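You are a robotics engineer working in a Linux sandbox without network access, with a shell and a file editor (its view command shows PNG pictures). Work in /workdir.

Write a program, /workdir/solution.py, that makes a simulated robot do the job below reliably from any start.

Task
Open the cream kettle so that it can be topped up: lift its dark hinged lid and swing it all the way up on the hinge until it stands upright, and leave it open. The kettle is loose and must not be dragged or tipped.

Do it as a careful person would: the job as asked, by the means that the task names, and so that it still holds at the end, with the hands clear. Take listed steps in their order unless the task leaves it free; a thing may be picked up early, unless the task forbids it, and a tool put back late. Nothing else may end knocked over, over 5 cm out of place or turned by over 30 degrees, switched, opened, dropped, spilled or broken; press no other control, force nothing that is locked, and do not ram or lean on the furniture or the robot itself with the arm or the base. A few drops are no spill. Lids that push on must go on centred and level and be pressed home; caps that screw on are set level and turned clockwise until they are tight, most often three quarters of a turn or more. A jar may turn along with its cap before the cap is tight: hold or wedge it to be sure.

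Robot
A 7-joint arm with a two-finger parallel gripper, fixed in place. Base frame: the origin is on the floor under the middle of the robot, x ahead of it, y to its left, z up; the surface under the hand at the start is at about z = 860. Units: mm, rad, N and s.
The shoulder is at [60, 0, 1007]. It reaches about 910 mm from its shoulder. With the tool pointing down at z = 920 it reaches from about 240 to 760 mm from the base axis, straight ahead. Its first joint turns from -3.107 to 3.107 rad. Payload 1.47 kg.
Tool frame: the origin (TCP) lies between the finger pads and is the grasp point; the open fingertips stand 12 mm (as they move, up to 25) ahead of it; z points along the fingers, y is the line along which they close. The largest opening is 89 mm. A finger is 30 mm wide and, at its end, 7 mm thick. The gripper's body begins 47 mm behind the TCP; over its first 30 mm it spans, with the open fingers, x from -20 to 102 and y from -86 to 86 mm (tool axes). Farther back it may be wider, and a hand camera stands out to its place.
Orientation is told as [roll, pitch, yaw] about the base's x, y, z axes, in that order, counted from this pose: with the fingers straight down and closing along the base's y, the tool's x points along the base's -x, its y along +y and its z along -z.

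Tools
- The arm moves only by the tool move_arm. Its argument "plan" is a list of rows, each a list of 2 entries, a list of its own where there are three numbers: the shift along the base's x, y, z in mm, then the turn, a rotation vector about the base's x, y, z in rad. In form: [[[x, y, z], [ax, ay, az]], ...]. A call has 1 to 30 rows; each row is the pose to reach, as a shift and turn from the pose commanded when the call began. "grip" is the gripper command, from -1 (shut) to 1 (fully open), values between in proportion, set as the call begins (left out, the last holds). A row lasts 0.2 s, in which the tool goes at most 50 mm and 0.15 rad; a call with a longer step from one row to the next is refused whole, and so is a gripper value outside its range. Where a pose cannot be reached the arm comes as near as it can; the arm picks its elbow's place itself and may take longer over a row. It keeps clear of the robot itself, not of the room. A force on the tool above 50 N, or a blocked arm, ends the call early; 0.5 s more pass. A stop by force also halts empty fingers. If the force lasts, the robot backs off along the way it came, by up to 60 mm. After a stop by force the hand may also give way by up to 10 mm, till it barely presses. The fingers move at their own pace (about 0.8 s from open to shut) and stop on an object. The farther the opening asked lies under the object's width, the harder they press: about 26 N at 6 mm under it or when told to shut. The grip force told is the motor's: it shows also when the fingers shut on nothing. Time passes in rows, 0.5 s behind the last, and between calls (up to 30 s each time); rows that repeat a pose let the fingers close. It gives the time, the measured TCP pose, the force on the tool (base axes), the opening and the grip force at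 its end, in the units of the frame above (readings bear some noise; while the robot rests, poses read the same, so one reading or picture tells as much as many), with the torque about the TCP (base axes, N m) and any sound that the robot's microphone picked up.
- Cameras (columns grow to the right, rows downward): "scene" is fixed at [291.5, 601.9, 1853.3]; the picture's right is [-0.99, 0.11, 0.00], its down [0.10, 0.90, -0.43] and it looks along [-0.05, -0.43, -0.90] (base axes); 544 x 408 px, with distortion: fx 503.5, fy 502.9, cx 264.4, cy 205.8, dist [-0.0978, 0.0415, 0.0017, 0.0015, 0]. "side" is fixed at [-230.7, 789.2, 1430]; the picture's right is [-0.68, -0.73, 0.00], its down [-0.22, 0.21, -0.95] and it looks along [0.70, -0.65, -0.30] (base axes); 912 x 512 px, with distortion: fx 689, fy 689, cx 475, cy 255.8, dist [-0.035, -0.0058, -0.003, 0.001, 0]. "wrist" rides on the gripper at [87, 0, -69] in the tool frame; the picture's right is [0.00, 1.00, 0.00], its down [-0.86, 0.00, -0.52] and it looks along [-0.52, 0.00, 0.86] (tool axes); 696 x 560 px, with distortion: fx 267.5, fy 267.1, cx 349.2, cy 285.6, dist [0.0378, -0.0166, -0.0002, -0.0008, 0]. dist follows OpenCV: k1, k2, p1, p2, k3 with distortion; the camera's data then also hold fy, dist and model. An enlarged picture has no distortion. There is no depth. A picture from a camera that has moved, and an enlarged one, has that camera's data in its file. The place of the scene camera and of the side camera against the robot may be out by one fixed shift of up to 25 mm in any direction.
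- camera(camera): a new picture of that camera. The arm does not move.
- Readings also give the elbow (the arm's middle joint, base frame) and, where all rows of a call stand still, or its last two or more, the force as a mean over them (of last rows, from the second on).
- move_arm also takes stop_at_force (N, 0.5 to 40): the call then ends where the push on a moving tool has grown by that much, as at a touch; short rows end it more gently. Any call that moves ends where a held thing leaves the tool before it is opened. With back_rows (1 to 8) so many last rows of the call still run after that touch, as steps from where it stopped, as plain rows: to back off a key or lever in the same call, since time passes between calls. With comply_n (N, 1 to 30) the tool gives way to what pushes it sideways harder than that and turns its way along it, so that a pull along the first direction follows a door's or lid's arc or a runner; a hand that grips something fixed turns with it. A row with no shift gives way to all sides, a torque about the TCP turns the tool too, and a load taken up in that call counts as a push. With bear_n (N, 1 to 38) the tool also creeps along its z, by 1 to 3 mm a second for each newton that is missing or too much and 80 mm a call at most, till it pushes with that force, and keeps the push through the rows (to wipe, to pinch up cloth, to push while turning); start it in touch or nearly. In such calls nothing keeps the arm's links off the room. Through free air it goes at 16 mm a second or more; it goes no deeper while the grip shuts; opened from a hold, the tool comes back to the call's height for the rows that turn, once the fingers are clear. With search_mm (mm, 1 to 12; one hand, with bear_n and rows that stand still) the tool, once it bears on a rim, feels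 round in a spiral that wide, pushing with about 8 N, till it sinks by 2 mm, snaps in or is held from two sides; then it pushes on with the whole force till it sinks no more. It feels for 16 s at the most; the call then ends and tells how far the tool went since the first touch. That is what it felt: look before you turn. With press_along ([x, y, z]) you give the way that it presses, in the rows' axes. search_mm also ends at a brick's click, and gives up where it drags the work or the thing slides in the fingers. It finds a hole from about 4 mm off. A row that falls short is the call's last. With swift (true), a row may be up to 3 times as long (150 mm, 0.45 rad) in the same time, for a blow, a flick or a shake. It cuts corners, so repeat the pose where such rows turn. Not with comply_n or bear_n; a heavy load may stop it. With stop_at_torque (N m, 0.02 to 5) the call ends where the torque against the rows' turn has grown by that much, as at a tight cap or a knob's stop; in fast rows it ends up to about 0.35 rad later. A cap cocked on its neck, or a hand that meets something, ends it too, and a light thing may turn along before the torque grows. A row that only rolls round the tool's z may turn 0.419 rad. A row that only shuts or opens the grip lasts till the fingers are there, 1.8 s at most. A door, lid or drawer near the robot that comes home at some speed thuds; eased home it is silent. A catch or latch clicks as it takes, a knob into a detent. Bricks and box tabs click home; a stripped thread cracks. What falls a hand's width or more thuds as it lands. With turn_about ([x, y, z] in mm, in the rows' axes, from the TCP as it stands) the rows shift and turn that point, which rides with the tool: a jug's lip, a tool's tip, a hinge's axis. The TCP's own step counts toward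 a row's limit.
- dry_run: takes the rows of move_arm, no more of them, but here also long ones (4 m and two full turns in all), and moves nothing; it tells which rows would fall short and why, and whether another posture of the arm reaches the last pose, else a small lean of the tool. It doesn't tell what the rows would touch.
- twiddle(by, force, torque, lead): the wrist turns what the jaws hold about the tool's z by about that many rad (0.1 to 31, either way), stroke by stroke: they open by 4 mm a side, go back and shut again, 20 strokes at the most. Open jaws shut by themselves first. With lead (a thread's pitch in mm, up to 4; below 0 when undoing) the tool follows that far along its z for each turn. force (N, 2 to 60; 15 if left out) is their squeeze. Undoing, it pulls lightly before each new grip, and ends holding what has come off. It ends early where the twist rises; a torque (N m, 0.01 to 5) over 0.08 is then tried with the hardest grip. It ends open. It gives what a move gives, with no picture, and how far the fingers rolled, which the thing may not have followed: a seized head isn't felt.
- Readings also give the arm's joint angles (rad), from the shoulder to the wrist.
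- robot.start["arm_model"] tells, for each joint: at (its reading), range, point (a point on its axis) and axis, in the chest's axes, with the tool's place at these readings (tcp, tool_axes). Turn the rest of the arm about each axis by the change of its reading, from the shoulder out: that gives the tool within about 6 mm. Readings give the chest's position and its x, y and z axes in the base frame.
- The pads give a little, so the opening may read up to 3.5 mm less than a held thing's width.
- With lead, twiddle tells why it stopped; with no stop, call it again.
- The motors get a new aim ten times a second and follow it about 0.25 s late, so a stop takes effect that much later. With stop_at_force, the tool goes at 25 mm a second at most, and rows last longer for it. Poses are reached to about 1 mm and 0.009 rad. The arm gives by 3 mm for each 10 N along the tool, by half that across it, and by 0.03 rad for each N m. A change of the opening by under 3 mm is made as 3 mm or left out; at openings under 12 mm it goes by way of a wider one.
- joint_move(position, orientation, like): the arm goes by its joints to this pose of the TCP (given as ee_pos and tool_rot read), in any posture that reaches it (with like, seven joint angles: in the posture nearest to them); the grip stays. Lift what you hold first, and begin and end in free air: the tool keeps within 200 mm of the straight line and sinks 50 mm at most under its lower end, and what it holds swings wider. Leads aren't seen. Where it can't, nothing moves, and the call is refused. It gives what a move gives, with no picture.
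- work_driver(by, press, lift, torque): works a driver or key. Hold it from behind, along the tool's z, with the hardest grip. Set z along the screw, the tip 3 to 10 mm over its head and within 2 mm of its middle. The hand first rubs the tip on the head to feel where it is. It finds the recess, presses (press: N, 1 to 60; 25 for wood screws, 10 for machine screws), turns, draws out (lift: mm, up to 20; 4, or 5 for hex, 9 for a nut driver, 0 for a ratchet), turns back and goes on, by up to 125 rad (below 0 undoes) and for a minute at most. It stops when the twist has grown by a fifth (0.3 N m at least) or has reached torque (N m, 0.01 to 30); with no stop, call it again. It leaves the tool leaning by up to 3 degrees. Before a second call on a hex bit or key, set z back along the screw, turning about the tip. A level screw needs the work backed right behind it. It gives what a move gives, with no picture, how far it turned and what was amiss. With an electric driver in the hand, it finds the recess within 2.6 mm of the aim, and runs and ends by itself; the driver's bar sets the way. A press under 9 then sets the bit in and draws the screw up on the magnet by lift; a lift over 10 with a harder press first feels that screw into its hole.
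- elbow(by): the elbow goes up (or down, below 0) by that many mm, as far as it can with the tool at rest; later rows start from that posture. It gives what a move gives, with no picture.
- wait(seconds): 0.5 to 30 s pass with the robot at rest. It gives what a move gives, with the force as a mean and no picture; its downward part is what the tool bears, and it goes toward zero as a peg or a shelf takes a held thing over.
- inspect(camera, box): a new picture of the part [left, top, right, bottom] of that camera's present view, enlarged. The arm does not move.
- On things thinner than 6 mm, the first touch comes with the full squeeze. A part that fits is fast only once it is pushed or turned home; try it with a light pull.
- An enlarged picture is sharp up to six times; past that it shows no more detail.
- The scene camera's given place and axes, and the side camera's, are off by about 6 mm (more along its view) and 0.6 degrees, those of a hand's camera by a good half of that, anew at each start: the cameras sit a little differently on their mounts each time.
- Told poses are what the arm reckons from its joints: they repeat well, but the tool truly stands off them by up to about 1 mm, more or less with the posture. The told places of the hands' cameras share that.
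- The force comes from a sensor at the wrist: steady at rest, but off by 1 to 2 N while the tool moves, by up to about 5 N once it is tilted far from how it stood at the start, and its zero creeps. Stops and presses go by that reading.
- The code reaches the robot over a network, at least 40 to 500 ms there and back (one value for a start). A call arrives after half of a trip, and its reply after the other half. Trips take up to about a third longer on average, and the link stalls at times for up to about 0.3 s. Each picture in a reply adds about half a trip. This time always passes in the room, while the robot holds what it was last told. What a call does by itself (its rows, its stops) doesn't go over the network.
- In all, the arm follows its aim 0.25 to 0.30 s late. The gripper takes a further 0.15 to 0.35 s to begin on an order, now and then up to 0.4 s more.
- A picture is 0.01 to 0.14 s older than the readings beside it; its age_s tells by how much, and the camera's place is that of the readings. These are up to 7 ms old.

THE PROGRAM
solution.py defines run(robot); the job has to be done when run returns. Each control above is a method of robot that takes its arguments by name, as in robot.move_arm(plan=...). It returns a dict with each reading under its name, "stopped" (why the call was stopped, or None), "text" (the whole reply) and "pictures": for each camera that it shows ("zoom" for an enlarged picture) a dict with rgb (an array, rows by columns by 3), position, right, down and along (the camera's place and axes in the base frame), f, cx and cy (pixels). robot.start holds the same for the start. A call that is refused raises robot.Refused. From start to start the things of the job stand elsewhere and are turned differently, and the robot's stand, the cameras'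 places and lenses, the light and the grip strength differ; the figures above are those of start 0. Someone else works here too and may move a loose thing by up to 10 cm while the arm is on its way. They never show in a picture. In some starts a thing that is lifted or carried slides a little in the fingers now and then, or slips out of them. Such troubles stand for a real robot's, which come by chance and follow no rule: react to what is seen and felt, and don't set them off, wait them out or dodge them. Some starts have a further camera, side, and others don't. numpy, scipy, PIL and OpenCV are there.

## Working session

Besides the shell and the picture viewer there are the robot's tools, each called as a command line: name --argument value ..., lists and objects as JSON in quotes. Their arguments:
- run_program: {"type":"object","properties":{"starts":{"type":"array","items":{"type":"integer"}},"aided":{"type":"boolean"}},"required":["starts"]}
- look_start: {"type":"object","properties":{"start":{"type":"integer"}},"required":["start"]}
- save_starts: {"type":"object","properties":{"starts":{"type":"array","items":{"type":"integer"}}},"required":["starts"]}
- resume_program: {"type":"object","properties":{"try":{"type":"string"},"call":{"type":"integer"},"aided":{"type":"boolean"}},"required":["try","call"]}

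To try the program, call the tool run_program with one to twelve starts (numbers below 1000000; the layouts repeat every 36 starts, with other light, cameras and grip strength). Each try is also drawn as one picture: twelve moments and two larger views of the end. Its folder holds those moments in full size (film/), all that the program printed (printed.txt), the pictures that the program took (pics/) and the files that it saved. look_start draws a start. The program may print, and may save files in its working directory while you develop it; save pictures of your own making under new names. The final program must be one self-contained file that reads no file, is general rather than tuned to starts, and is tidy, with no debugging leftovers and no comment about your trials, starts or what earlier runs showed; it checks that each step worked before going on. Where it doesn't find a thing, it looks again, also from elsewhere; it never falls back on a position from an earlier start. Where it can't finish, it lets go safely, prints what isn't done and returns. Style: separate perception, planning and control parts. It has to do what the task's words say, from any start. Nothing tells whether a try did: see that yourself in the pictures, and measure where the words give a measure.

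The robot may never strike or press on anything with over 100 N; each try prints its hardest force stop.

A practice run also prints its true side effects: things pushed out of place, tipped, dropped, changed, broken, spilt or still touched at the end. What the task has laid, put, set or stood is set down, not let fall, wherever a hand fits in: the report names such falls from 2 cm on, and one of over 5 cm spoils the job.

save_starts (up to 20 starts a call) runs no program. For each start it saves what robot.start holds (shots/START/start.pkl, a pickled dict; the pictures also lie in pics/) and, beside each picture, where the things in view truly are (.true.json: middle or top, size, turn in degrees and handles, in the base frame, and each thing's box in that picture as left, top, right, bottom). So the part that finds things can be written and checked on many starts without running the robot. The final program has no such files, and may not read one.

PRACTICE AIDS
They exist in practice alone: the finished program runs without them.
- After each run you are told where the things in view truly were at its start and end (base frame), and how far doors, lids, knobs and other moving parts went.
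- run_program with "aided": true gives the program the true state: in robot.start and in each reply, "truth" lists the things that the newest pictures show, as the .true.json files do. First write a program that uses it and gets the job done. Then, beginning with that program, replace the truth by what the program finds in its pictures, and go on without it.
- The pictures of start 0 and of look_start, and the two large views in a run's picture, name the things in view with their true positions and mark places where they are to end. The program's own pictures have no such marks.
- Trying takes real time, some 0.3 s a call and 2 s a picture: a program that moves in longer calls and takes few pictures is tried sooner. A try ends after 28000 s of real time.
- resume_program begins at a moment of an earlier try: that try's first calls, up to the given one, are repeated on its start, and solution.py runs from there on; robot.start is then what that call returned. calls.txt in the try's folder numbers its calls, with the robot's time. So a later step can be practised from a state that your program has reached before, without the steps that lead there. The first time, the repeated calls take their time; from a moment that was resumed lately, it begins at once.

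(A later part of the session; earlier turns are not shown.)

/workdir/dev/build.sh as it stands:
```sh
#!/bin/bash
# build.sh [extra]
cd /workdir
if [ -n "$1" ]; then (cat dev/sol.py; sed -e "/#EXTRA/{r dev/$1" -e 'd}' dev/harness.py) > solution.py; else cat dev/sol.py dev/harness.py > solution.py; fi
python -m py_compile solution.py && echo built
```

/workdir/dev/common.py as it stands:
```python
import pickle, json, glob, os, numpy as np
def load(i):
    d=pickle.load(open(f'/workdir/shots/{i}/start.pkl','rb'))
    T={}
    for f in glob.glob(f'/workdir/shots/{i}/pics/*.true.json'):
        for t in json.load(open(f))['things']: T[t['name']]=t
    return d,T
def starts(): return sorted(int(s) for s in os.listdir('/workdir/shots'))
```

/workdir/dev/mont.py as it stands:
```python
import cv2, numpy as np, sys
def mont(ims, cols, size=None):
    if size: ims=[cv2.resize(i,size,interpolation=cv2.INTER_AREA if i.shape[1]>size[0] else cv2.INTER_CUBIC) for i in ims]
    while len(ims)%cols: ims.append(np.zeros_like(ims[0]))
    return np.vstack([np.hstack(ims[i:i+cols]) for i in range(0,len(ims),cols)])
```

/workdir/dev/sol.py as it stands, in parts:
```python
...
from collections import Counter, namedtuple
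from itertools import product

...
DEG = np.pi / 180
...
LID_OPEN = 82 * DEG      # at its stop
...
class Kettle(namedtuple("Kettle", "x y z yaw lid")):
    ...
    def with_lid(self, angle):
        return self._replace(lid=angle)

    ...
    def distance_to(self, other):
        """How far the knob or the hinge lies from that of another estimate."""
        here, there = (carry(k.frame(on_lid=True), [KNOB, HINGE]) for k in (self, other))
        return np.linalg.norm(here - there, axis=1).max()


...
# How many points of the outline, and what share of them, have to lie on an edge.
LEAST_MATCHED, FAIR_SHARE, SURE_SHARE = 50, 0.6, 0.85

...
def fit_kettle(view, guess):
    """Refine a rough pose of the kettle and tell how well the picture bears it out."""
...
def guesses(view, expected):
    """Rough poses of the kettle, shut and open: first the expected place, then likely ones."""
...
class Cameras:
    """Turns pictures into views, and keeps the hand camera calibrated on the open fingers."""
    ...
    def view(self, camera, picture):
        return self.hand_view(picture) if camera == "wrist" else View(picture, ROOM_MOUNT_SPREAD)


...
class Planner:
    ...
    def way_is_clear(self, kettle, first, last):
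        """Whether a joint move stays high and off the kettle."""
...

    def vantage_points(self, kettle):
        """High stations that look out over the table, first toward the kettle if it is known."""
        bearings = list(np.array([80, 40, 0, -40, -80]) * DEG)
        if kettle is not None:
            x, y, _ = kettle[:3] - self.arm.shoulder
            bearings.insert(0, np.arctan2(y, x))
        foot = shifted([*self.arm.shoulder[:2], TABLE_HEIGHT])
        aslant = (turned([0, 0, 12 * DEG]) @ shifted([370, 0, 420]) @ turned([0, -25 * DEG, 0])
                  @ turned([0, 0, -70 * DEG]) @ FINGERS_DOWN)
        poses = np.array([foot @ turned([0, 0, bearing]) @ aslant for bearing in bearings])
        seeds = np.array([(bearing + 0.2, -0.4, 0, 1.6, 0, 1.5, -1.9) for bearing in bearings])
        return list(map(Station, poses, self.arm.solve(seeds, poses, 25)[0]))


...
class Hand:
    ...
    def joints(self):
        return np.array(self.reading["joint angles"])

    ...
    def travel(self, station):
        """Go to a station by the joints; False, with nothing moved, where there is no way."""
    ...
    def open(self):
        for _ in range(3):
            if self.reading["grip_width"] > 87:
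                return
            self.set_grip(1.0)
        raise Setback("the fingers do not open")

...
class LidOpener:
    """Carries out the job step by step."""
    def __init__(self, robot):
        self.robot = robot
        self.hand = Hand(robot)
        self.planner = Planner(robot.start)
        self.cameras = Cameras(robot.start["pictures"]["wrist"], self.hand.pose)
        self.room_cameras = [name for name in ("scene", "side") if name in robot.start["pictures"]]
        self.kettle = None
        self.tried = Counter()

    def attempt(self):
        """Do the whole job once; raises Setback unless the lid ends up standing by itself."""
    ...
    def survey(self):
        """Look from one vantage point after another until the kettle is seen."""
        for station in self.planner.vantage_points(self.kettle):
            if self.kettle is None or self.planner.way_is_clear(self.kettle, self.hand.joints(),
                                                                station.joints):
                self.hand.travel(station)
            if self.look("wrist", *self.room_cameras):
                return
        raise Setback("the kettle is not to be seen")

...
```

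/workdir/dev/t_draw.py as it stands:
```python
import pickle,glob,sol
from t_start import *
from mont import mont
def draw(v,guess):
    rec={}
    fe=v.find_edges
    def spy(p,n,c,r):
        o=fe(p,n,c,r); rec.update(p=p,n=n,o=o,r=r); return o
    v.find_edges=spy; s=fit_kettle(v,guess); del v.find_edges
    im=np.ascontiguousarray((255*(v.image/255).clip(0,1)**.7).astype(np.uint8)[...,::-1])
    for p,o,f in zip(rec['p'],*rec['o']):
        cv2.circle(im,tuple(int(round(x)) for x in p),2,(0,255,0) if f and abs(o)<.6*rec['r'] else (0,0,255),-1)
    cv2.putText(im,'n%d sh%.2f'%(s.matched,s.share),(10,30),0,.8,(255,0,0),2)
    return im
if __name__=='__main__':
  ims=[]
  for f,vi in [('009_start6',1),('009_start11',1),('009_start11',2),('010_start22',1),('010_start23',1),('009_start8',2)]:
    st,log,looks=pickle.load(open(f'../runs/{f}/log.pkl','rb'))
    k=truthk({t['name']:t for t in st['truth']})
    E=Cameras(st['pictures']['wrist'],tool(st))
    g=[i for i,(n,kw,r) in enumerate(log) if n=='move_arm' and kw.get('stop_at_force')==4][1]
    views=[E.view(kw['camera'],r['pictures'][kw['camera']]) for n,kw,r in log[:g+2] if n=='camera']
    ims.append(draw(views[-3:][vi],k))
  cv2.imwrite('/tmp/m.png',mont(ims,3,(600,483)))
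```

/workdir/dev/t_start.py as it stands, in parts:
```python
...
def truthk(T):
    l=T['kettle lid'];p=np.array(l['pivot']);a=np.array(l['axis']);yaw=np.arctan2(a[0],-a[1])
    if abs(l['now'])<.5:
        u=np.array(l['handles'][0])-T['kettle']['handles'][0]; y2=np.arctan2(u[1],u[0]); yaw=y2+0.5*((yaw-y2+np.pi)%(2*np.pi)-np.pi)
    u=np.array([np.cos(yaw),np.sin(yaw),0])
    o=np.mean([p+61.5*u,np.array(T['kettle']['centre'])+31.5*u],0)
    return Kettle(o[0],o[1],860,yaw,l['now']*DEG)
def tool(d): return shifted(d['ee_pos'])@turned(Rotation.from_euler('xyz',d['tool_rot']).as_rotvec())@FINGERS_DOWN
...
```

View /tmp/m.png

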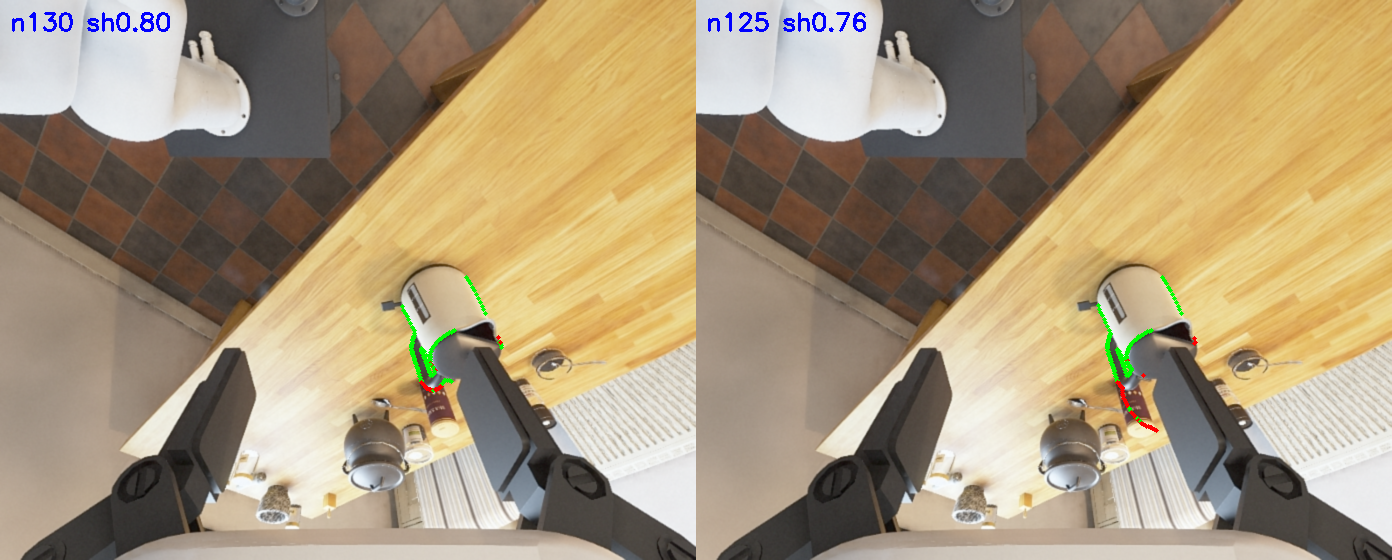

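```bash
cd /workdir/dev; python - <<'E'
s=open('sol.py').read()
def rep(a,b,n=1):
    global s
    assert s.count(a)==n,(a,s.count(a))
    s=s.replace(a,b)
rep('def vantage_points(self, kettle):','def vantage_points(self, kettle, aside=0.0):')
rep('bearings.insert(0, np.arctan2(y, x))','bearings.insert(0, np.arctan2(y, x) + aside)')
rep('from itertools import product','from itertools import cycle, product')
rep('''        self.tried = Counter()
''','''        self.tried = Counter()
        self.view_changes = cycle(np.array([0, 20, -15]) * DEG)
''')
rep('self.planner.vantage_points(self.kettle):','self.planner.vantage_points(self.kettle, next(self.view_changes)):')
open('sol.py','w').write(s)
E
./build.sh
```

```text
built
```

run_program --starts '[14,18,36,37,38,39,40,41,42,43,44,47]' --aided true

```text
start 14: the program ran to its end; ended at 50 s after 30 calls; force stops 0; side effects: none; picture: runs/012_start14/film.png
truly, at the start (base frame, mm): kettle lid middle [397.0, 394.0, 1059.0], turned to -0.0 degrees (shut 0.0, open 82.0); kettle middle [418.0, 412.0, 958.0], turned 42.0 degrees
truly, at the end (base frame, mm): kettle lid middle [435.0, 427.0, 1116.0], turned to 82.0 degrees (shut 0.0, open 82.0); kettle middle [419.0, 412.0, 958.0], turned 43.0 degrees; salt drum lid middle [730.0, 467.0, 996.0], turned -57.0 degrees; kettle switch middle [502.0, 357.0, 882.0], turned to 0.0 degrees (shut 0.0, open 14.0)
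truly, parts that move: kettle lid turns from 0 (shut) to 82 (open) degrees: -0 at the start, -0 to 82 on the way, 82 at the end; kettle switch turns from 0 (shut) to 14 (open) degrees: -0 at the start, -0 to -0 on the way, 0 at the end; grinder head turns from 0 (shut) to 360 (open) degrees: 0 at the start, 0 to 0 on the way, 0 at the end
  scene 392.6 391.2 858.1 y222.2 l1.6 n191 0.98
  wrist 392.4 390.7 859.6 y222.0 l1.4 n152 0.99
  wrist 395.4 390.5 860.4 y222.1 l-0.1 n145 0.99
 grasp [45. 86. 96.]
  wrist 395.0 390.5 859.8 y222.1 l0.0 n116 0.87
  wrist 395.1 390.6 859.9 y222.0 l-0.2 n104 0.94
  wrist 395.5 391.1 859.6 y222.1 l0.3 n81 1.00
  wrist 395.3 388.8 859.2 y223.5 l83.2 n183 0.86
  wrist 394.5 391.4 859.2 y222.1 l81.1 n238 0.93
The kettle's lid stands open.
grip:-0.3 8:-0.6 79:0.8 80:-0.4 81:-0.8 82:-0.9 83:2.1

start 18: the program ran to its end; ended at 55 s after 30 calls; force stops 0; side effects: none; picture: runs/012_start18/film.png
truly, at the start (base frame, mm): kettle lid middle [462.0, 309.0, 1059.0], turned to -0.0 degrees (shut 0.0, open 82.0); kettle middle [485.0, 325.0, 958.0], turned 36.0 degrees
truly, at the end (base frame, mm): kettle lid middle [503.0, 339.0, 1116.0], turned to 81.7 degrees (shut 0.0, open 82.0); kettle middle [486.0, 326.0, 958.0], turned 36.0 degrees; kettle switch middle [562.0, 262.0, 882.0], turned to 0.0 degrees (shut 0.0, open 14.0); salt drum lid middle [801.0, 467.0, 996.0], turned -57.0 degrees
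truly, parts that move: kettle lid turns from 0 (shut) to 82 (open) degrees: -0 at the start, -0 to 81.7 on the way, 81.7 at the end; kettle switch turns from 0 (shut) to 14 (open) degrees: -0 at the start, -0 to -0 on the way, 0 at the end
  scene 457.0 303.9 862.4 y214.9 l-1.0 n201 0.99
  wrist 456.7 308.0 858.8 y215.3 l2.3 n147 0.95
  wrist 457.8 308.9 861.5 y215.8 l-0.4 n147 0.98
 grasp [45. 86. 96.]
  wrist 457.6 308.8 861.1 y215.8 l-0.2 n122 0.97
  wrist 457.8 308.9 861.1 y215.8 l-0.2 n110 0.98
  wrist 458.5 309.3 860.7 y215.9 l0.5 n78 1.00
  wrist 458.2 309.1 858.7 y217.3 l83.7 n176 0.82
  wrist 459.3 311.9 860.9 y215.8 l80.7 n235 0.92
The kettle's lid stands open.
grip:0.1 8:0.3 79:1.8 80:0.8 81:0.1 82:0.3 83:-0.2

start 36: the program ran to its end; ended at 51 s after 30 calls; force stops 0; side effects: none; picture: runs/012_start36/film.png
truly, at the start (base frame, mm): kettle lid middle [414.0, 407.0, 1059.0], turned to -0.0 degrees (shut 0.0, open 82.0); kettle middle [433.0, 386.0, 958.0], turned -46.0 degrees; kettle switch middle [380.0, 302.0, 882.0], turned to -0.0 degrees (shut 0.0, open 14.0)
truly, at the end (base frame, mm): kettle lid middle [449.0, 371.0, 1116.0], turned to 81.9 degrees (shut 0.0, open 82.0); kettle middle [434.0, 386.0, 958.0], turned -46.0 degrees; salt drum lid middle [765.0, 432.0, 996.0], turned -57.0 degrees; kettle switch middle [381.0, 302.0, 882.0], turned to 0.0 degrees (shut 0.0, open 14.0)
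truly, parts that move: kettle lid turns from 0 (shut) to 82 (open) degrees: -0 at the start, -0 to 82 on the way, 81.9 at the end; kettle switch turns from 0 (shut) to 14 (open) degrees: -0 at the start, -0 to -0 on the way, 0 at the end; cauldron handle turns from 0 (shut) to 207 (open) degrees: -0 at the start, -0 to -0 on the way, -0 at the end
  scene 408.4 405.5 861.7 y134.1 l-0.3 n185 0.94
  wrist 410.3 408.7 860.5 y133.8 l0.2 n221 0.99
REFUSED joint_move it found no way there; nothing moved
  wrist 412.1 409.7 860.2 y133.6 l-0.4 n167 0.91
 grasp [15. 24. 24.]
  wrist 412.3 409.8 860.2 y133.6 l-0.4 n166 0.96
  wrist 412.2 409.5 861.0 y133.7 l-0.7 n181 0.93
  wrist 412.4 409.6 860.6 y133.5 l-0.4 n162 0.94
  wrist 412.2 410.6 859.6 y133.7 l82.3 n170 0.77
  wrist 411.9 411.0 859.0 y133.8 l83.4 n121 0.85
The kettle's lid stands open.
grip:-0.1 8:0.5 79:-0.4 80:-0.5 81:-0.4 82:0.9 83:1.4

start 37: the program ran to its end; ended at 49 s after 29 calls; force stops 0; side effects: none; picture: runs/012_start37/film.png
truly, at the start (base frame, mm): kettle lid middle [589.0, 211.0, 1059.0], turned to -0.0 degrees (shut 0.0, open 82.0); kettle middle [602.0, 186.0, 958.0], turned -60.0 degrees
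truly, at the end (base frame, mm): kettle lid middle [613.0, 167.0, 1116.0], turned to 82.0 degrees (shut 0.0, open 82.0); kettle middle [602.0, 186.0, 958.0], turned -60.0 degrees; kettle switch middle [530.0, 117.0, 882.0], turned to 0.0 degrees (shut 0.0, open 14.0)
truly, parts that move: kettle lid turns from 0 (shut) to 82 (open) degrees: -0 at the start, -0 to 82 on the way, 82 at the end; kettle switch turns from 0 (shut) to 14 (open) degrees: -0 at the start, -0 to -0 on the way, 0 at the end; cauldron handle turns from 0 (shut) to 207 (open) degrees: -0 at the start, -0 to -0 on the way, -0 at the end
  scene 587.8 211.9 860.6 y120.1 l-1.4 n206 0.99
  wrist 584.8 214.7 861.4 y120.4 l0.8 n197 0.87
  wrist 585.1 213.9 860.8 y119.8 l-0.8 n173 0.93
 grasp [45. 36. 36.]
  wrist 585.3 214.0 860.8 y119.8 l-0.7 n163 0.95
  wrist 585.1 214.3 860.8 y119.8 l-0.5 n147 0.99
  wrist 585.5 214.3 860.6 y119.8 l-0.2 n152 0.97
  wrist 584.7 213.8 860.2 y120.0 l81.5 n229 0.82
  wrist 584.3 214.9 858.6 y119.8 l83.0 n175 0.86
The kettle's lid stands open.
grip:-0.9 8:0.2 79:0.8 80:-0.2 81:-0.1 82:-0.3 83:0.7

start 38: the program ran to its end; ended at 59 s after 31 calls; force stops 0; side effects: none; picture: runs/012_start38/film.png
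truly, at the start (base frame, mm): kettle lid middle [300.0, 394.0, 1059.0], turned to -0.0 degrees (shut 0.0, open 82.0); kettle middle [326.0, 383.0, 958.0], turned -21.0 degrees; kettle switch middle [314.0, 285.0, 882.0], turned to -0.0 degrees (shut 0.0, open 14.0)
truly, at the end (base frame, mm): kettle lid middle [347.0, 376.0, 1116.0], turned to 81.7 degrees (shut 0.0, open 82.0); kettle middle [326.0, 383.0, 958.0], turned -21.0 degrees; kettle switch middle [313.0, 285.0, 882.0], turned to 0.0 degrees (shut 0.0, open 14.0); salt drum lid middle [801.0, 467.0, 996.0], turned -57.0 degrees
truly, parts that move: kettle lid turns from 0 (shut) to 82 (open) degrees: -0 at the start, -0 to 82 on the way, 81.7 at the end; kettle switch turns from 0 (shut) to 14 (open) degrees: -0 at the start, -0 to -0 on the way, 0 at the end
  scene 294.8 399.0 861.1 y159.3 l1.3 n174 0.95
  wrist 294.6 392.8 859.0 y159.3 l1.0 n144 0.94
REFUSED joint_move it found no way there; nothing moved
REFUSED joint_move it found no way there; nothing moved
  wrist 297.1 394.5 861.0 y159.2 l-0.3 n171 0.92
 grasp [60. 36. 36.]
  wrist 297.2 394.9 861.9 y159.2 l-0.9 n155 0.90
  wrist 297.0 394.7 860.9 y159.2 l-0.3 n148 0.97
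  wrist 297.1 394.4 861.1 y159.3 l-0.4 n116 0.83
  wrist 297.8 395.7 860.1 y157.9 l82.1 n219 0.83
  wrist 296.6 396.5 860.3 y158.0 l84.3 n196 0.77
The kettle's lid stands open.
grip:-0.1 8:-1.6 79:1.5 80:0.9 81:0.1 82:1.2 83:2.3

start 39: the program ran to its end; ended at 53 s after 29 calls; force stops 0; side effects: none; picture: runs/012_start39/film.png
truly, at the start (base frame, mm): kettle lid middle [611.0, 370.0, 1059.0], turned to -0.0 degrees (shut 0.0, open 82.0); kettle middle [594.0, 348.0, 958.0], turned -125.0 degrees
truly, at the end (base frame, mm): kettle lid middle [582.0, 330.0, 1116.0], turned to 81.8 degrees (shut 0.0, open 82.0); kettle middle [594.0, 348.0, 958.0], turned -125.0 degrees; kettle switch middle [501.0, 383.0, 882.0], turned to 0.0 degrees (shut 0.0, open 14.0)
truly, parts that move: kettle lid turns from 0 (shut) to 82 (open) degrees: -0 at the start, -0 to 82 on the way, 81.8 at the end; kettle switch turns from 0 (shut) to 14 (open) degrees: -0 at the start, -0 to -0 on the way, 0 at the end; cauldron handle turns from 0 (shut) to 207 (open) degrees: -0 at the start, -0 to -0 on the way, -0 at the end; grinder head turns from 0 (shut) to 360 (open) degrees: 0 at the start, 0 to 0 on the way, 0 at the end
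  scene 612.6 383.8 863.9 y55.3 l2.3 n202 0.97
  wrist 611.2 373.7 860.7 y54.5 l-0.2 n219 0.88
  wrist 612.0 372.4 860.3 y54.6 l0.4 n156 0.96
 grasp [180.  24.   5.]
  wrist 612.3 372.7 860.6 y54.6 l0.0 n157 0.98
  wrist 612.4 372.6 860.6 y54.6 l0.1 n137 0.98
  wrist 612.1 372.5 860.7 y54.6 l-0.0 n77 0.93
  wrist 612.8 373.3 859.3 y55.0 l83.3 n208 0.96
  wrist 612.8 373.2 858.9 y55.0 l82.8 n118 0.92
The kettle's lid stands open.
grip:-0.0 8:0.3 79:-0.2 80:-0.2 81:-0.2 82:0.0 83:2.3

start 40: the program ran to its end; ended at 46 s after 30 calls; force stops 0; side effects: none; picture: runs/012_start40/film.png
truly, at the start (base frame, mm): kettle lid middle [387.0, 484.0, 1059.0], turned to -0.0 degrees (shut 0.0, open 82.0); kettle middle [412.0, 495.0, 958.0], turned 24.0 degrees
truly, at the end (base frame, mm): kettle lid middle [432.0, 504.0, 1116.0], turned to 81.9 degrees (shut 0.0, open 82.0); kettle middle [413.0, 495.0, 958.0], turned 25.0 degrees; salt drum lid middle [801.0, 467.0, 996.0], turned -57.0 degrees; kettle switch middle [475.0, 417.0, 882.0], turned to 0.0 degrees (shut 0.0, open 14.0); salt drum middle [801.0, 467.0, 928.0], turned -57.0 degrees
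truly, parts that move: kettle lid turns from 0 (shut) to 82 (open) degrees: -0 at the start, -0 to 81.9 on the way, 81.9 at the end; kettle switch turns from 0 (shut) to 14 (open) degrees: -0 at the start, -0 to -0 on the way, 0 at the end; grinder head turns from 0 (shut) to 360 (open) degrees: 0 at the start, 0 to 0 on the way, 0 at the end
  scene 386.9 476.1 863.1 y204.2 l0.2 n222 1.00
  wrist 383.0 480.5 859.5 y204.1 l0.5 n140 0.98
  wrist 382.5 481.9 860.7 y204.5 l0.1 n136 0.94
 grasp [75. 80. 80.]
  wrist 382.4 481.9 860.5 y204.5 l-0.1 n122 0.92
  wrist 382.0 481.8 861.6 y204.3 l-0.6 n113 0.93
  wrist 382.2 483.2 860.7 y203.9 l-0.7 n66 0.96
  wrist 381.8 483.1 860.2 y204.8 l82.6 n206 0.90
  wrist 381.6 482.5 860.3 y205.0 l83.1 n213 0.86
The kettle's lid stands open.
grip:0.4 8:1.8 79:0.5 80:0.8 81:1.2 82:1.2 83:0.9

start 41: the program ran to its end; ended at 48 s after 29 calls; force stops 0; side effects: none; picture: runs/012_start41/film.png
truly, at the start (base frame, mm): kettle lid middle [537.0, 491.0, 1059.0], turned to -0.0 degrees (shut 0.0, open 82.0); kettle middle [558.0, 473.0, 958.0], turned -40.0 degrees
truly, at the end (base frame, mm): kettle lid middle [575.0, 459.0, 1116.0], turned to 82.0 degrees (shut 0.0, open 82.0); kettle middle [558.0, 473.0, 958.0], turned -40.0 degrees; salt drum lid middle [801.0, 538.0, 996.0], turned -57.0 degrees; kettle switch middle [515.0, 383.0, 882.0], turned to 0.0 degrees (shut 0.0, open 14.0); cauldron handle middle [914.0, 366.0, 993.0], turned to -0.0 degrees (shut 0.0, open 207.0); cauldron lid middle [970.0, 369.0, 1040.0], turned -33.0 degrees; salt drum middle [801.0, 538.0, 928.0], turned -57.0 degrees
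truly, parts that move: kettle lid turns from 0 (shut) to 82 (open) degrees: -0 at the start, -0 to 82 on the way, 82 at the end; kettle switch turns from 0 (shut) to 14 (open) degrees: -0 at the start, -0 to -0 on the way, 0 at the end; grinder head turns from 0 (shut) to 360 (open) degrees: 0 at the start, 0 to 0 on the way, 0 at the end; cauldron handle turns from 0 (shut) to 207 (open) degrees: -0 at the start, -0 to -0 on the way, -0 at the end
  scene 523.1 494.1 859.9 y140.9 l0.7 n224 0.98
  wrist 532.9 495.2 860.2 y140.6 l-0.1 n205 0.90
  wrist 535.3 493.9 860.6 y140.4 l-0.8 n161 0.89
 grasp [75. 36. 36.]
  wrist 534.8 494.0 859.5 y140.3 l-0.0 n149 0.94
  wrist 534.6 493.7 859.5 y140.4 l0.0 n160 0.99
  wrist 535.2 493.7 859.3 y140.3 l0.4 n153 0.98
  wrist 534.2 494.8 859.7 y140.0 l82.4 n188 0.81
  wrist 533.6 496.1 859.6 y139.8 l82.9 n191 0.84
The kettle's lid stands open.
grip:1.9 8:0.5 79:4.2 80:4.4 81:4.5 82:4.4 83:3.9

start 42: the program ran to its end; ended at 74 s after 29 calls; force stops 0; side effects: none; picture: runs/012_start42/film.png
truly, at the start (base frame, mm): kettle lid middle [417.0, 386.0, 1059.0], turned to -0.0 degrees (shut 0.0, open 82.0); kettle middle [400.0, 364.0, 958.0], turned -126.0 degrees
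truly, at the end (base frame, mm): kettle lid middle [388.0, 346.0, 1116.0], turned to 81.9 degrees (shut 0.0, open 82.0); kettle middle [400.0, 364.0, 958.0], turned -126.0 degrees; kettle switch middle [308.0, 401.0, 882.0], turned to 0.0 degrees (shut 0.0, open 14.0)
truly, parts that move: kettle lid turns from 0 (shut) to 82 (open) degrees: -0 at the start, -0 to 82 on the way, 81.9 at the end; kettle switch turns from 0 (shut) to 14 (open) degrees: -0 at the start, -0 to -0 on the way, 0 at the end
  scene 414.5 377.4 862.1 y53.9 l-0.5 n206 0.97
  wrist 415.5 388.4 860.3 y53.7 l-0.9 n209 0.92
  wrist 419.2 389.4 859.2 y54.2 l-0.1 n197 0.83
 grasp [ 75. -24. -24.]
  wrist 419.2 389.3 859.1 y54.2 l-0.2 n190 0.79
  wrist 419.0 389.5 858.5 y54.1 l0.3 n171 0.70
  wrist 418.7 389.6 858.6 y54.0 l0.3 n167 0.68
  wrist 419.4 390.4 859.8 y53.1 l81.7 n121 0.63
  wrist 419.0 393.6 858.2 y54.9 l81.4 n111 0.75
The kettle's lid stands open.
grip:0.2 8:0.8 79:2.7 80:1.7 81:0.7 82:1.7 83:0.9

start 43: the program ran to its end; ended at 55 s after 29 calls; force stops 0; side effects: none; picture: runs/012_start43/film.png
truly, at the start (base frame, mm): kettle lid middle [291.0, 609.0, 1059.0], turned to -0.0 degrees (shut 0.0, open 82.0); kettle middle [263.0, 606.0, 958.0], turned -172.0 degrees
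truly, at the end (base frame, mm): kettle lid middle [241.0, 602.0, 1116.0], turned to 82.0 degrees (shut 0.0, open 82.0); kettle middle [263.0, 606.0, 958.0], turned -172.0 degrees; kettle switch middle [225.0, 698.0, 882.0], turned to 0.0 degrees (shut 0.0, open 14.0)
truly, parts that move: kettle lid turns from 0 (shut) to 82 (open) degrees: -0 at the start, -0 to 82 on the way, 82 at the end; kettle switch turns from 0 (shut) to 14 (open) degrees: -0 at the start, -0 to -0 on the way, 0 at the end
  scene 299.3 603.4 864.9 y7.9 l-0.7 n195 0.93
  wrist 293.9 610.1 860.1 y8.4 l-0.9 n239 0.96
  wrist 294.1 611.1 859.9 y8.2 l-0.7 n163 0.96
 grasp [-105.   24.   24.]
  wrist 294.3 611.4 860.4 y8.1 l-1.0 n152 0.96
  wrist 294.1 610.7 860.8 y8.1 l-1.1 n140 0.99
  wrist 294.2 610.8 860.7 y8.1 l-0.8 n130 0.97
  wrist 293.6 611.4 859.1 y8.4 l80.5 n144 0.70
  wrist 296.3 612.1 858.0 y8.7 l83.6 n169 0.85
The kettle's lid stands open.
grip:-0.0 8:-1.4 79:0.7 80:1.6 81:1.5 82:1.3 83:2.3

start 44: the program ran to its end; ended at 50 s after 29 calls; force stops 0; side effects: none; picture: runs/012_start44/film.png
truly, at the start (base frame, mm): kettle lid middle [332.0, 565.0, 1059.0], turned to -0.0 degrees (shut 0.0, open 82.0); kettle middle [339.0, 538.0, 958.0], turned -75.0 degrees
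truly, at the end (base frame, mm): kettle lid middle [344.0, 517.0, 1116.0], turned to 81.8 degrees (shut 0.0, open 82.0); kettle middle [338.0, 538.0, 958.0], turned -75.0 degrees; kettle switch middle [251.0, 490.0, 882.0], turned to 0.0 degrees (shut 0.0, open 14.0)
truly, parts that move: kettle lid turns from 0 (shut) to 82 (open) degrees: -0 at the start, -0 to 81.8 on the way, 81.8 at the end; kettle switch turns from 0 (shut) to 14 (open) degrees: -0 at the start, -0 to -0 on the way, 0 at the end
  scene 329.4 556.3 864.4 y104.9 l-0.3 n200 0.95
  wrist 328.9 567.7 860.9 y104.9 l-0.2 n246 0.97
  wrist 330.2 569.6 860.7 y104.7 l0.1 n163 0.95
 grasp [150.  24.  24.]
  wrist 329.6 569.6 861.5 y104.7 l-0.6 n157 0.95
  wrist 329.6 569.8 861.4 y104.6 l-0.3 n141 0.95
  wrist 329.5 569.9 861.4 y104.7 l-0.4 n122 0.92
  wrist 330.0 568.4 861.1 y104.3 l81.8 n150 0.80
  wrist 330.9 569.6 860.2 y104.0 l84.7 n110 0.89
The kettle's lid stands open.
grip:-0.2 8:0.1 79:0.8 80:0.3 81:0.3 82:0.8 83:-0.3

start 47: the program ran to its end; ended at 64 s after 29 calls; force stops 0; side effects: none; picture: runs/012_start47/film.png
truly, at the start (base frame, mm): kettle lid middle [371.0, 435.0, 1059.0], turned to -0.0 degrees (shut 0.0, open 82.0); kettle middle [345.0, 424.0, 958.0], turned -156.0 degrees
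truly, at the end (base frame, mm): kettle lid middle [325.0, 414.0, 1116.0], turned to 82.0 degrees (shut 0.0, open 82.0); kettle middle [345.0, 424.0, 958.0], turned -156.0 degrees; kettle switch middle [284.0, 502.0, 882.0], turned to 0.0 degrees (shut 0.0, open 14.0)
truly, parts that move: kettle lid turns from 0 (shut) to 82 (open) degrees: -0 at the start, -0 to 82 on the way, 82 at the end; kettle switch turns from 0 (shut) to 14 (open) degrees: -0 at the start, -0 to -0 on the way, 0 at the end
  scene 379.4 437.6 864.4 y23.6 l-1.0 n204 0.98
  wrist 372.0 436.1 860.6 y24.0 l-0.7 n213 0.95
  wrist 373.1 436.4 860.4 y23.8 l-0.9 n138 0.82
 grasp [165.  12.  12.]
  wrist 372.8 436.0 860.0 y23.9 l-0.2 n161 0.96
  wrist 372.8 436.0 859.7 y23.7 l0.1 n137 0.85
  wrist 373.0 436.1 859.4 y23.8 l0.7 n114 0.88
  wrist 374.5 436.9 858.8 y23.9 l82.9 n167 0.83
  wrist 375.0 437.2 858.7 y23.9 l83.3 n179 0.98
The kettle's lid stands open.
grip:0.1 8:0.7 79:0.6 80:1.5 81:-0.3 82:0.7 83:2.5
```

```bash
cd /workdir/dev; cat > t_false.py <<'E'
import pickle,glob
from t_start import *
from multiprocessing import Pool
def one(f):
    st,log,looks=pickle.load(open(f,'rb'))
    k=truthk({t['name']:t for t in st['truth']})
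    E=Cameras(st['pictures']['wrist'],tool(st)); out=[]
    views=[(kw['camera'],E.view(kw['camera'],r['pictures'][kw['camera']])) for n,kw,r in log if n=='camera']
    for vi in (0,1,2,4,6,7):
        c,v=views[vi]; kk=k.with_lid(LID_OPEN) if vi>5 else k
        S=[fit_kettle(v,g) for pair in guesses(v,None) for g in pair]
        good=[s for s in S if s.kettle.distance_to(kk)<(20 if c=='scene' else 8)]
        near=[s for s in S+[fit_kettle(v,kk.with_lid(LID_OPEN-kk.lid))] if s not in good and np.hypot(s.kettle.x-k.x,s.kettle.y-k.y)<40]
        far=[s for s in S if s not in good and s not in near]
        b=lambda L:'n%3d %.2f'%max([(s.matched,s.share) for s in L if s.matched>=50],key=lambda a:a[0]*a[1]**2,default=(0,0))
        out.append('%s/%s/%s'%(b(good),b(near),b(far)))
    return f.split('/')[2]+' '+' | '.join(out)
if __name__=='__main__':
    for o in Pool(2).imap(one,sorted(glob.glob('../runs/012_start*/log.pkl'))): print(o,flush=True)
E
time OMP_NUM_THREADS=1 python t_false.py
python - <<'E'
from t_draw import *
ims=[]
for f in (36,42,43,44,41,18):
    st,log,looks=pickle.load(open(f'../runs/012_start{f}/log.pkl','rb'))
    k=truthk({t['name']:t for t in st['truth']})
    E=Cameras(st['pictures']['wrist'],tool(st))
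    views=[E.view(kw['camera'],r['pictures'][kw['camera']]) for n,kw,r in log if n=='camera']
    ims.append(draw(views[6],k.with_lid(LID_OPEN)))
cv2.imwrite('/tmp/m.png',mont(ims,3,(600,483)))
E
```

```text
012_start14 n191 0.98/n142 0.56/n  0 0.00 | n152 0.99/n 94 0.43/n  0 0.00 | n145 0.99/n 82 0.38/n  0 0.00 | n106 0.95/n 50 0.26/n  0 0.00 | n183 0.86/n153 0.79/n  0 0.00 | n238 0.93/n180 0.76/n  0 0.00
012_start18 n201 0.99/n180 0.75/n  0 0.00 | n146 0.95/n116 0.54/n  0 0.00 | n147 0.98/n 82 0.38/n  0 0.00 | n108 0.96/n 60 0.31/n  0 0.00 | n176 0.82/n133 0.69/n  0 0.00 | n234 0.91/n176 0.74/n 56 0.26
012_start36 n185 0.94/n141 0.54/n 51 0.31 | n221 0.99/n178 0.60/n  0 0.00 | n168 0.92/n 80 0.32/n  0 0.00 | n184 0.93/n 71 0.43/n  0 0.00 | n169 0.77/n131 0.61/n  0 0.00 | n121 0.85/n 50 0.47/n 50 0.38
012_start37 n206 0.99/n164 0.78/n  0 0.00 | n193 0.86/n136 0.49/n  0 0.00 | n173 0.93/n 77 0.32/n  0 0.00 | n147 0.99/n 67 0.41/n  0 0.00 | n229 0.82/n163 0.59/n  0 0.00 | n175 0.86/n120 0.62/n  0 0.00
012_start38 n174 0.95/n141 0.55/n 66 0.29 | n144 0.93/n 85 0.40/n 52 0.32 | n171 0.93/n 77 0.32/n  0 0.00 | n149 0.97/n 50 0.34/n  0 0.00 | n218 0.83/n172 0.67/n  0 0.00 | n196 0.77/n171 0.67/n  0 0.00
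012_start39 n202 0.97/n137 0.58/n 52 0.32 | n219 0.88/n217 0.77/n 54 0.20 | n156 0.96/n 83 0.50/n  0 0.00 | n137 0.98/n 84 0.51/n  0 0.00 | n207 0.96/n112 0.65/n  0 0.00 | n118 0.92/n 58 0.44/n 69 0.34
012_start40 n222 1.00/n161 0.67/n  0 0.00 | n140 0.98/n104 0.46/n  0 0.00 | n137 0.94/n103 0.48/n 54 0.17 | n111 0.91/n 77 0.43/n  0 0.00 | n204 0.89/n135 0.70/n 61 0.37 | n212 0.85/n195 0.82/n 55 0.28
012_start41 n224 0.98/n179 0.70/n 82 0.34 | n220 0.91/n180 0.62/n 87 0.39 | n162 0.90/n 86 0.38/n  0 0.00 | n161 1.00/n 76 0.38/n  0 0.00 | n188 0.81/n150 0.67/n 54 0.18 | n191 0.84/n155 0.69/n  0 0.00
012_start42 n206 0.97/n160 0.76/n  0 0.00 | n209 0.92/n175 0.70/n 54 0.33 | n197 0.83/n128 0.42/n  0 0.00 | n171 0.70/n120 0.44/n  0 0.00 | n121 0.63/n 75 0.41/n  0 0.00 | n111 0.75/n  0 0.00/n  0 0.00
012_start43 n195 0.93/n134 0.63/n 51 0.27 | n240 0.97/n203 0.75/n  0 0.00 | n163 0.96/n 79 0.39/n  0 0.00 | n141 0.99/n 91 0.51/n  0 0.00 | n141 0.69/n119 0.59/n 84 0.47 | n169 0.85/n128 0.68/n 71 0.55
012_start44 n200 0.95/n147 0.69/n 52 0.26 | n246 0.97/n211 0.72/n 57 0.27 | n161 0.94/n 83 0.40/n  0 0.00 | n142 0.95/n 81 0.59/n  0 0.00 | n150 0.80/n 99 0.53/n  0 0.00 | n111 0.90/n  0 0.00/n 55 0.31
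012_start47 n204 0.98/n140 0.67/n 66 0.31 | n213 0.95/n165 0.67/n  0 0.00 | n138 0.82/n 96 0.53/n  0 0.00 | n137 0.85/n104 0.64/n  0 0.00 | n167 0.83/n120 0.60/n101 0.58 | n177 0.97/n103 0.68/n 63 0.27
real	2m56.668s
user	5m48.419s
sys	0m1.132s
```

View /tmp/m.png

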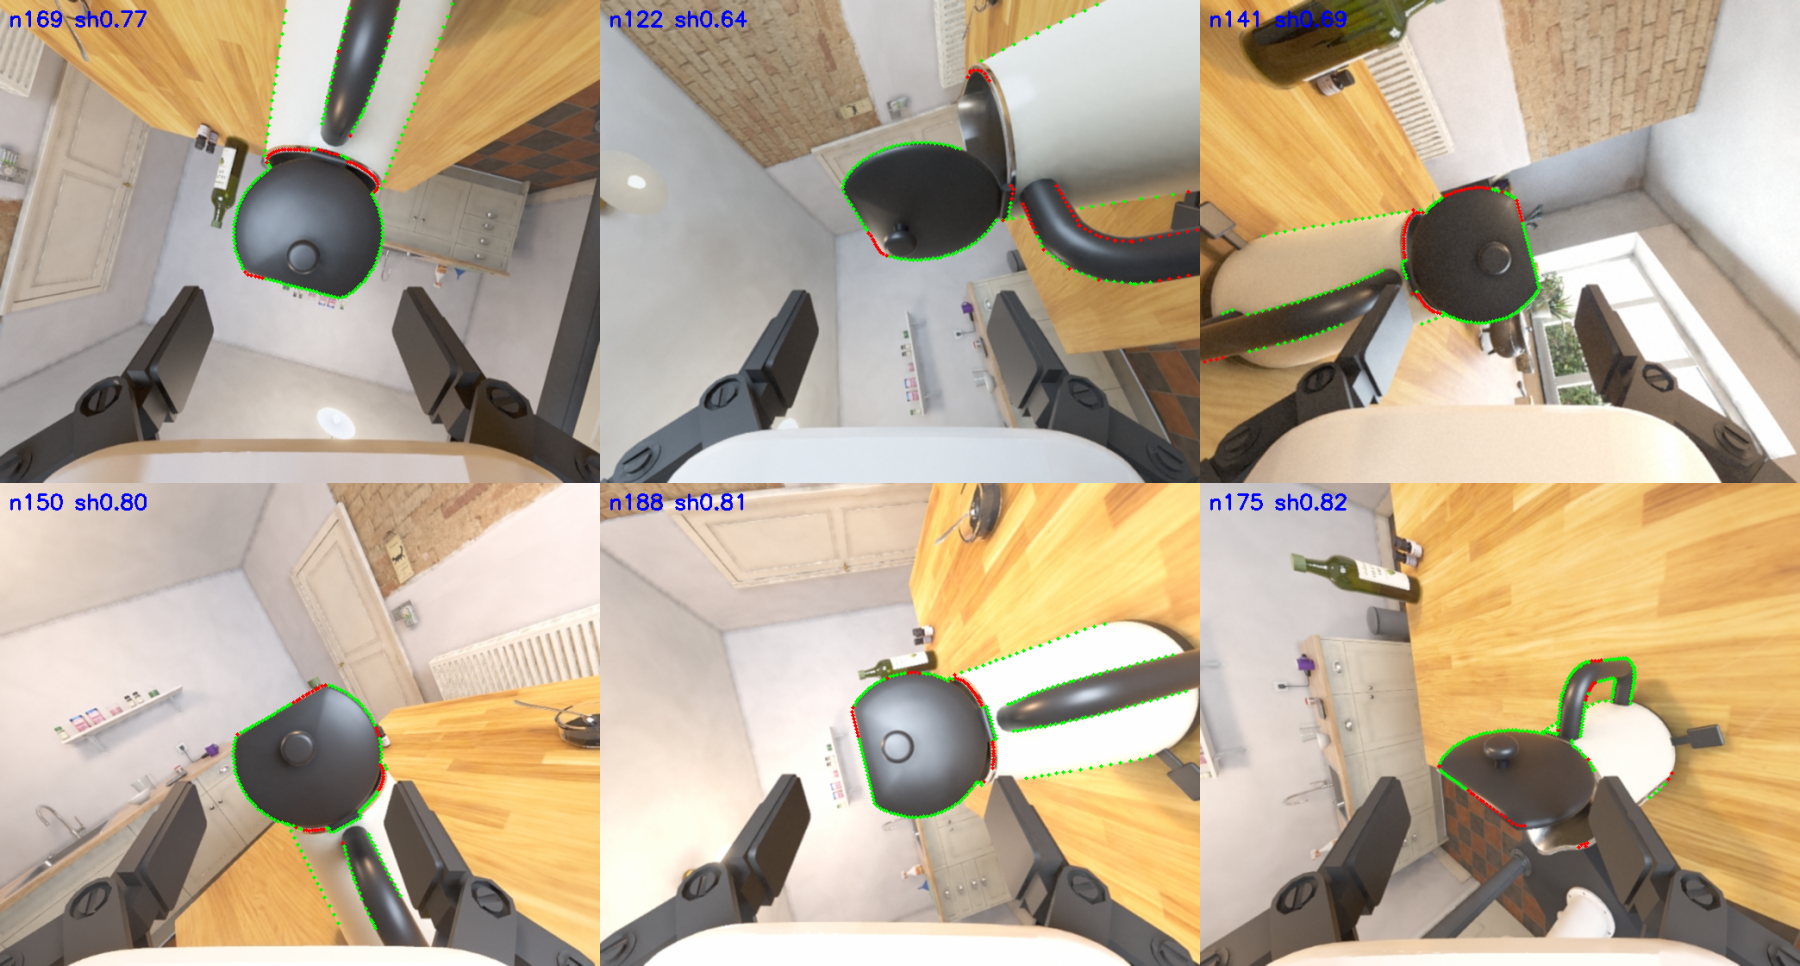

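```bash
cd /workdir/dev; sed -i 's/= 50, 0.6, 0.85/= 50, 0.55, 0.85/' sol.py; cat > x_moved.py <<'E'
    rng=np.random.default_rng(int(abs(sum(robot.start['ee_pos']))*10))
    a=rng.uniform(0,6.28); dist=rng.choice([25,50,75,100]); nfake=rng.choice([2,2,3]); dyaw=rng.uniform(-.2,.2)
    print('FAKE',dist,round(a/DEG),'looks',nfake)
    _f2=find_kettle
    def find_kettle(view,expected=None):
        s=_f2(view,expected)
        if s and len(looks)<=nfake:
            k=s.kettle; s=s._replace(kettle=k._replace(x=k.x+dist*np.cos(a),y=k.y+dist*np.sin(a),yaw=k.yaw+dyaw))
        return s
    _cl=LidOpener.check_lid_stands
    def cl(self):
        _cl(self); k=self.kettle; o=[]
        for aside in (0,20*DEG,-15*DEG):
            st=self.planner.vantage_points(k,aside)[0]
            ok=self.planner.way_is_clear(k,self.hand.joints(),st.joints)
            o.append(str(ok and self.hand.travel(st)))
            for c in ['wrist','scene']+(['side'] if aside==0 and 'side' in self.room_cameras else []):
                v=self.cameras.view(c,self.robot.camera(camera=c)['pictures'][c])
                o.append(c+' '+'/'.join('%.0f'%(s.matched*s.share**2) for s in (fit_kettle(v,k.with_lid(l)) for l in (LID_OPEN,0))))
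        print('OPEN',' '.join(o))
    LidOpener.check_lid_stands=cl
E
./build.sh x_moved.py
```

```text
built
```

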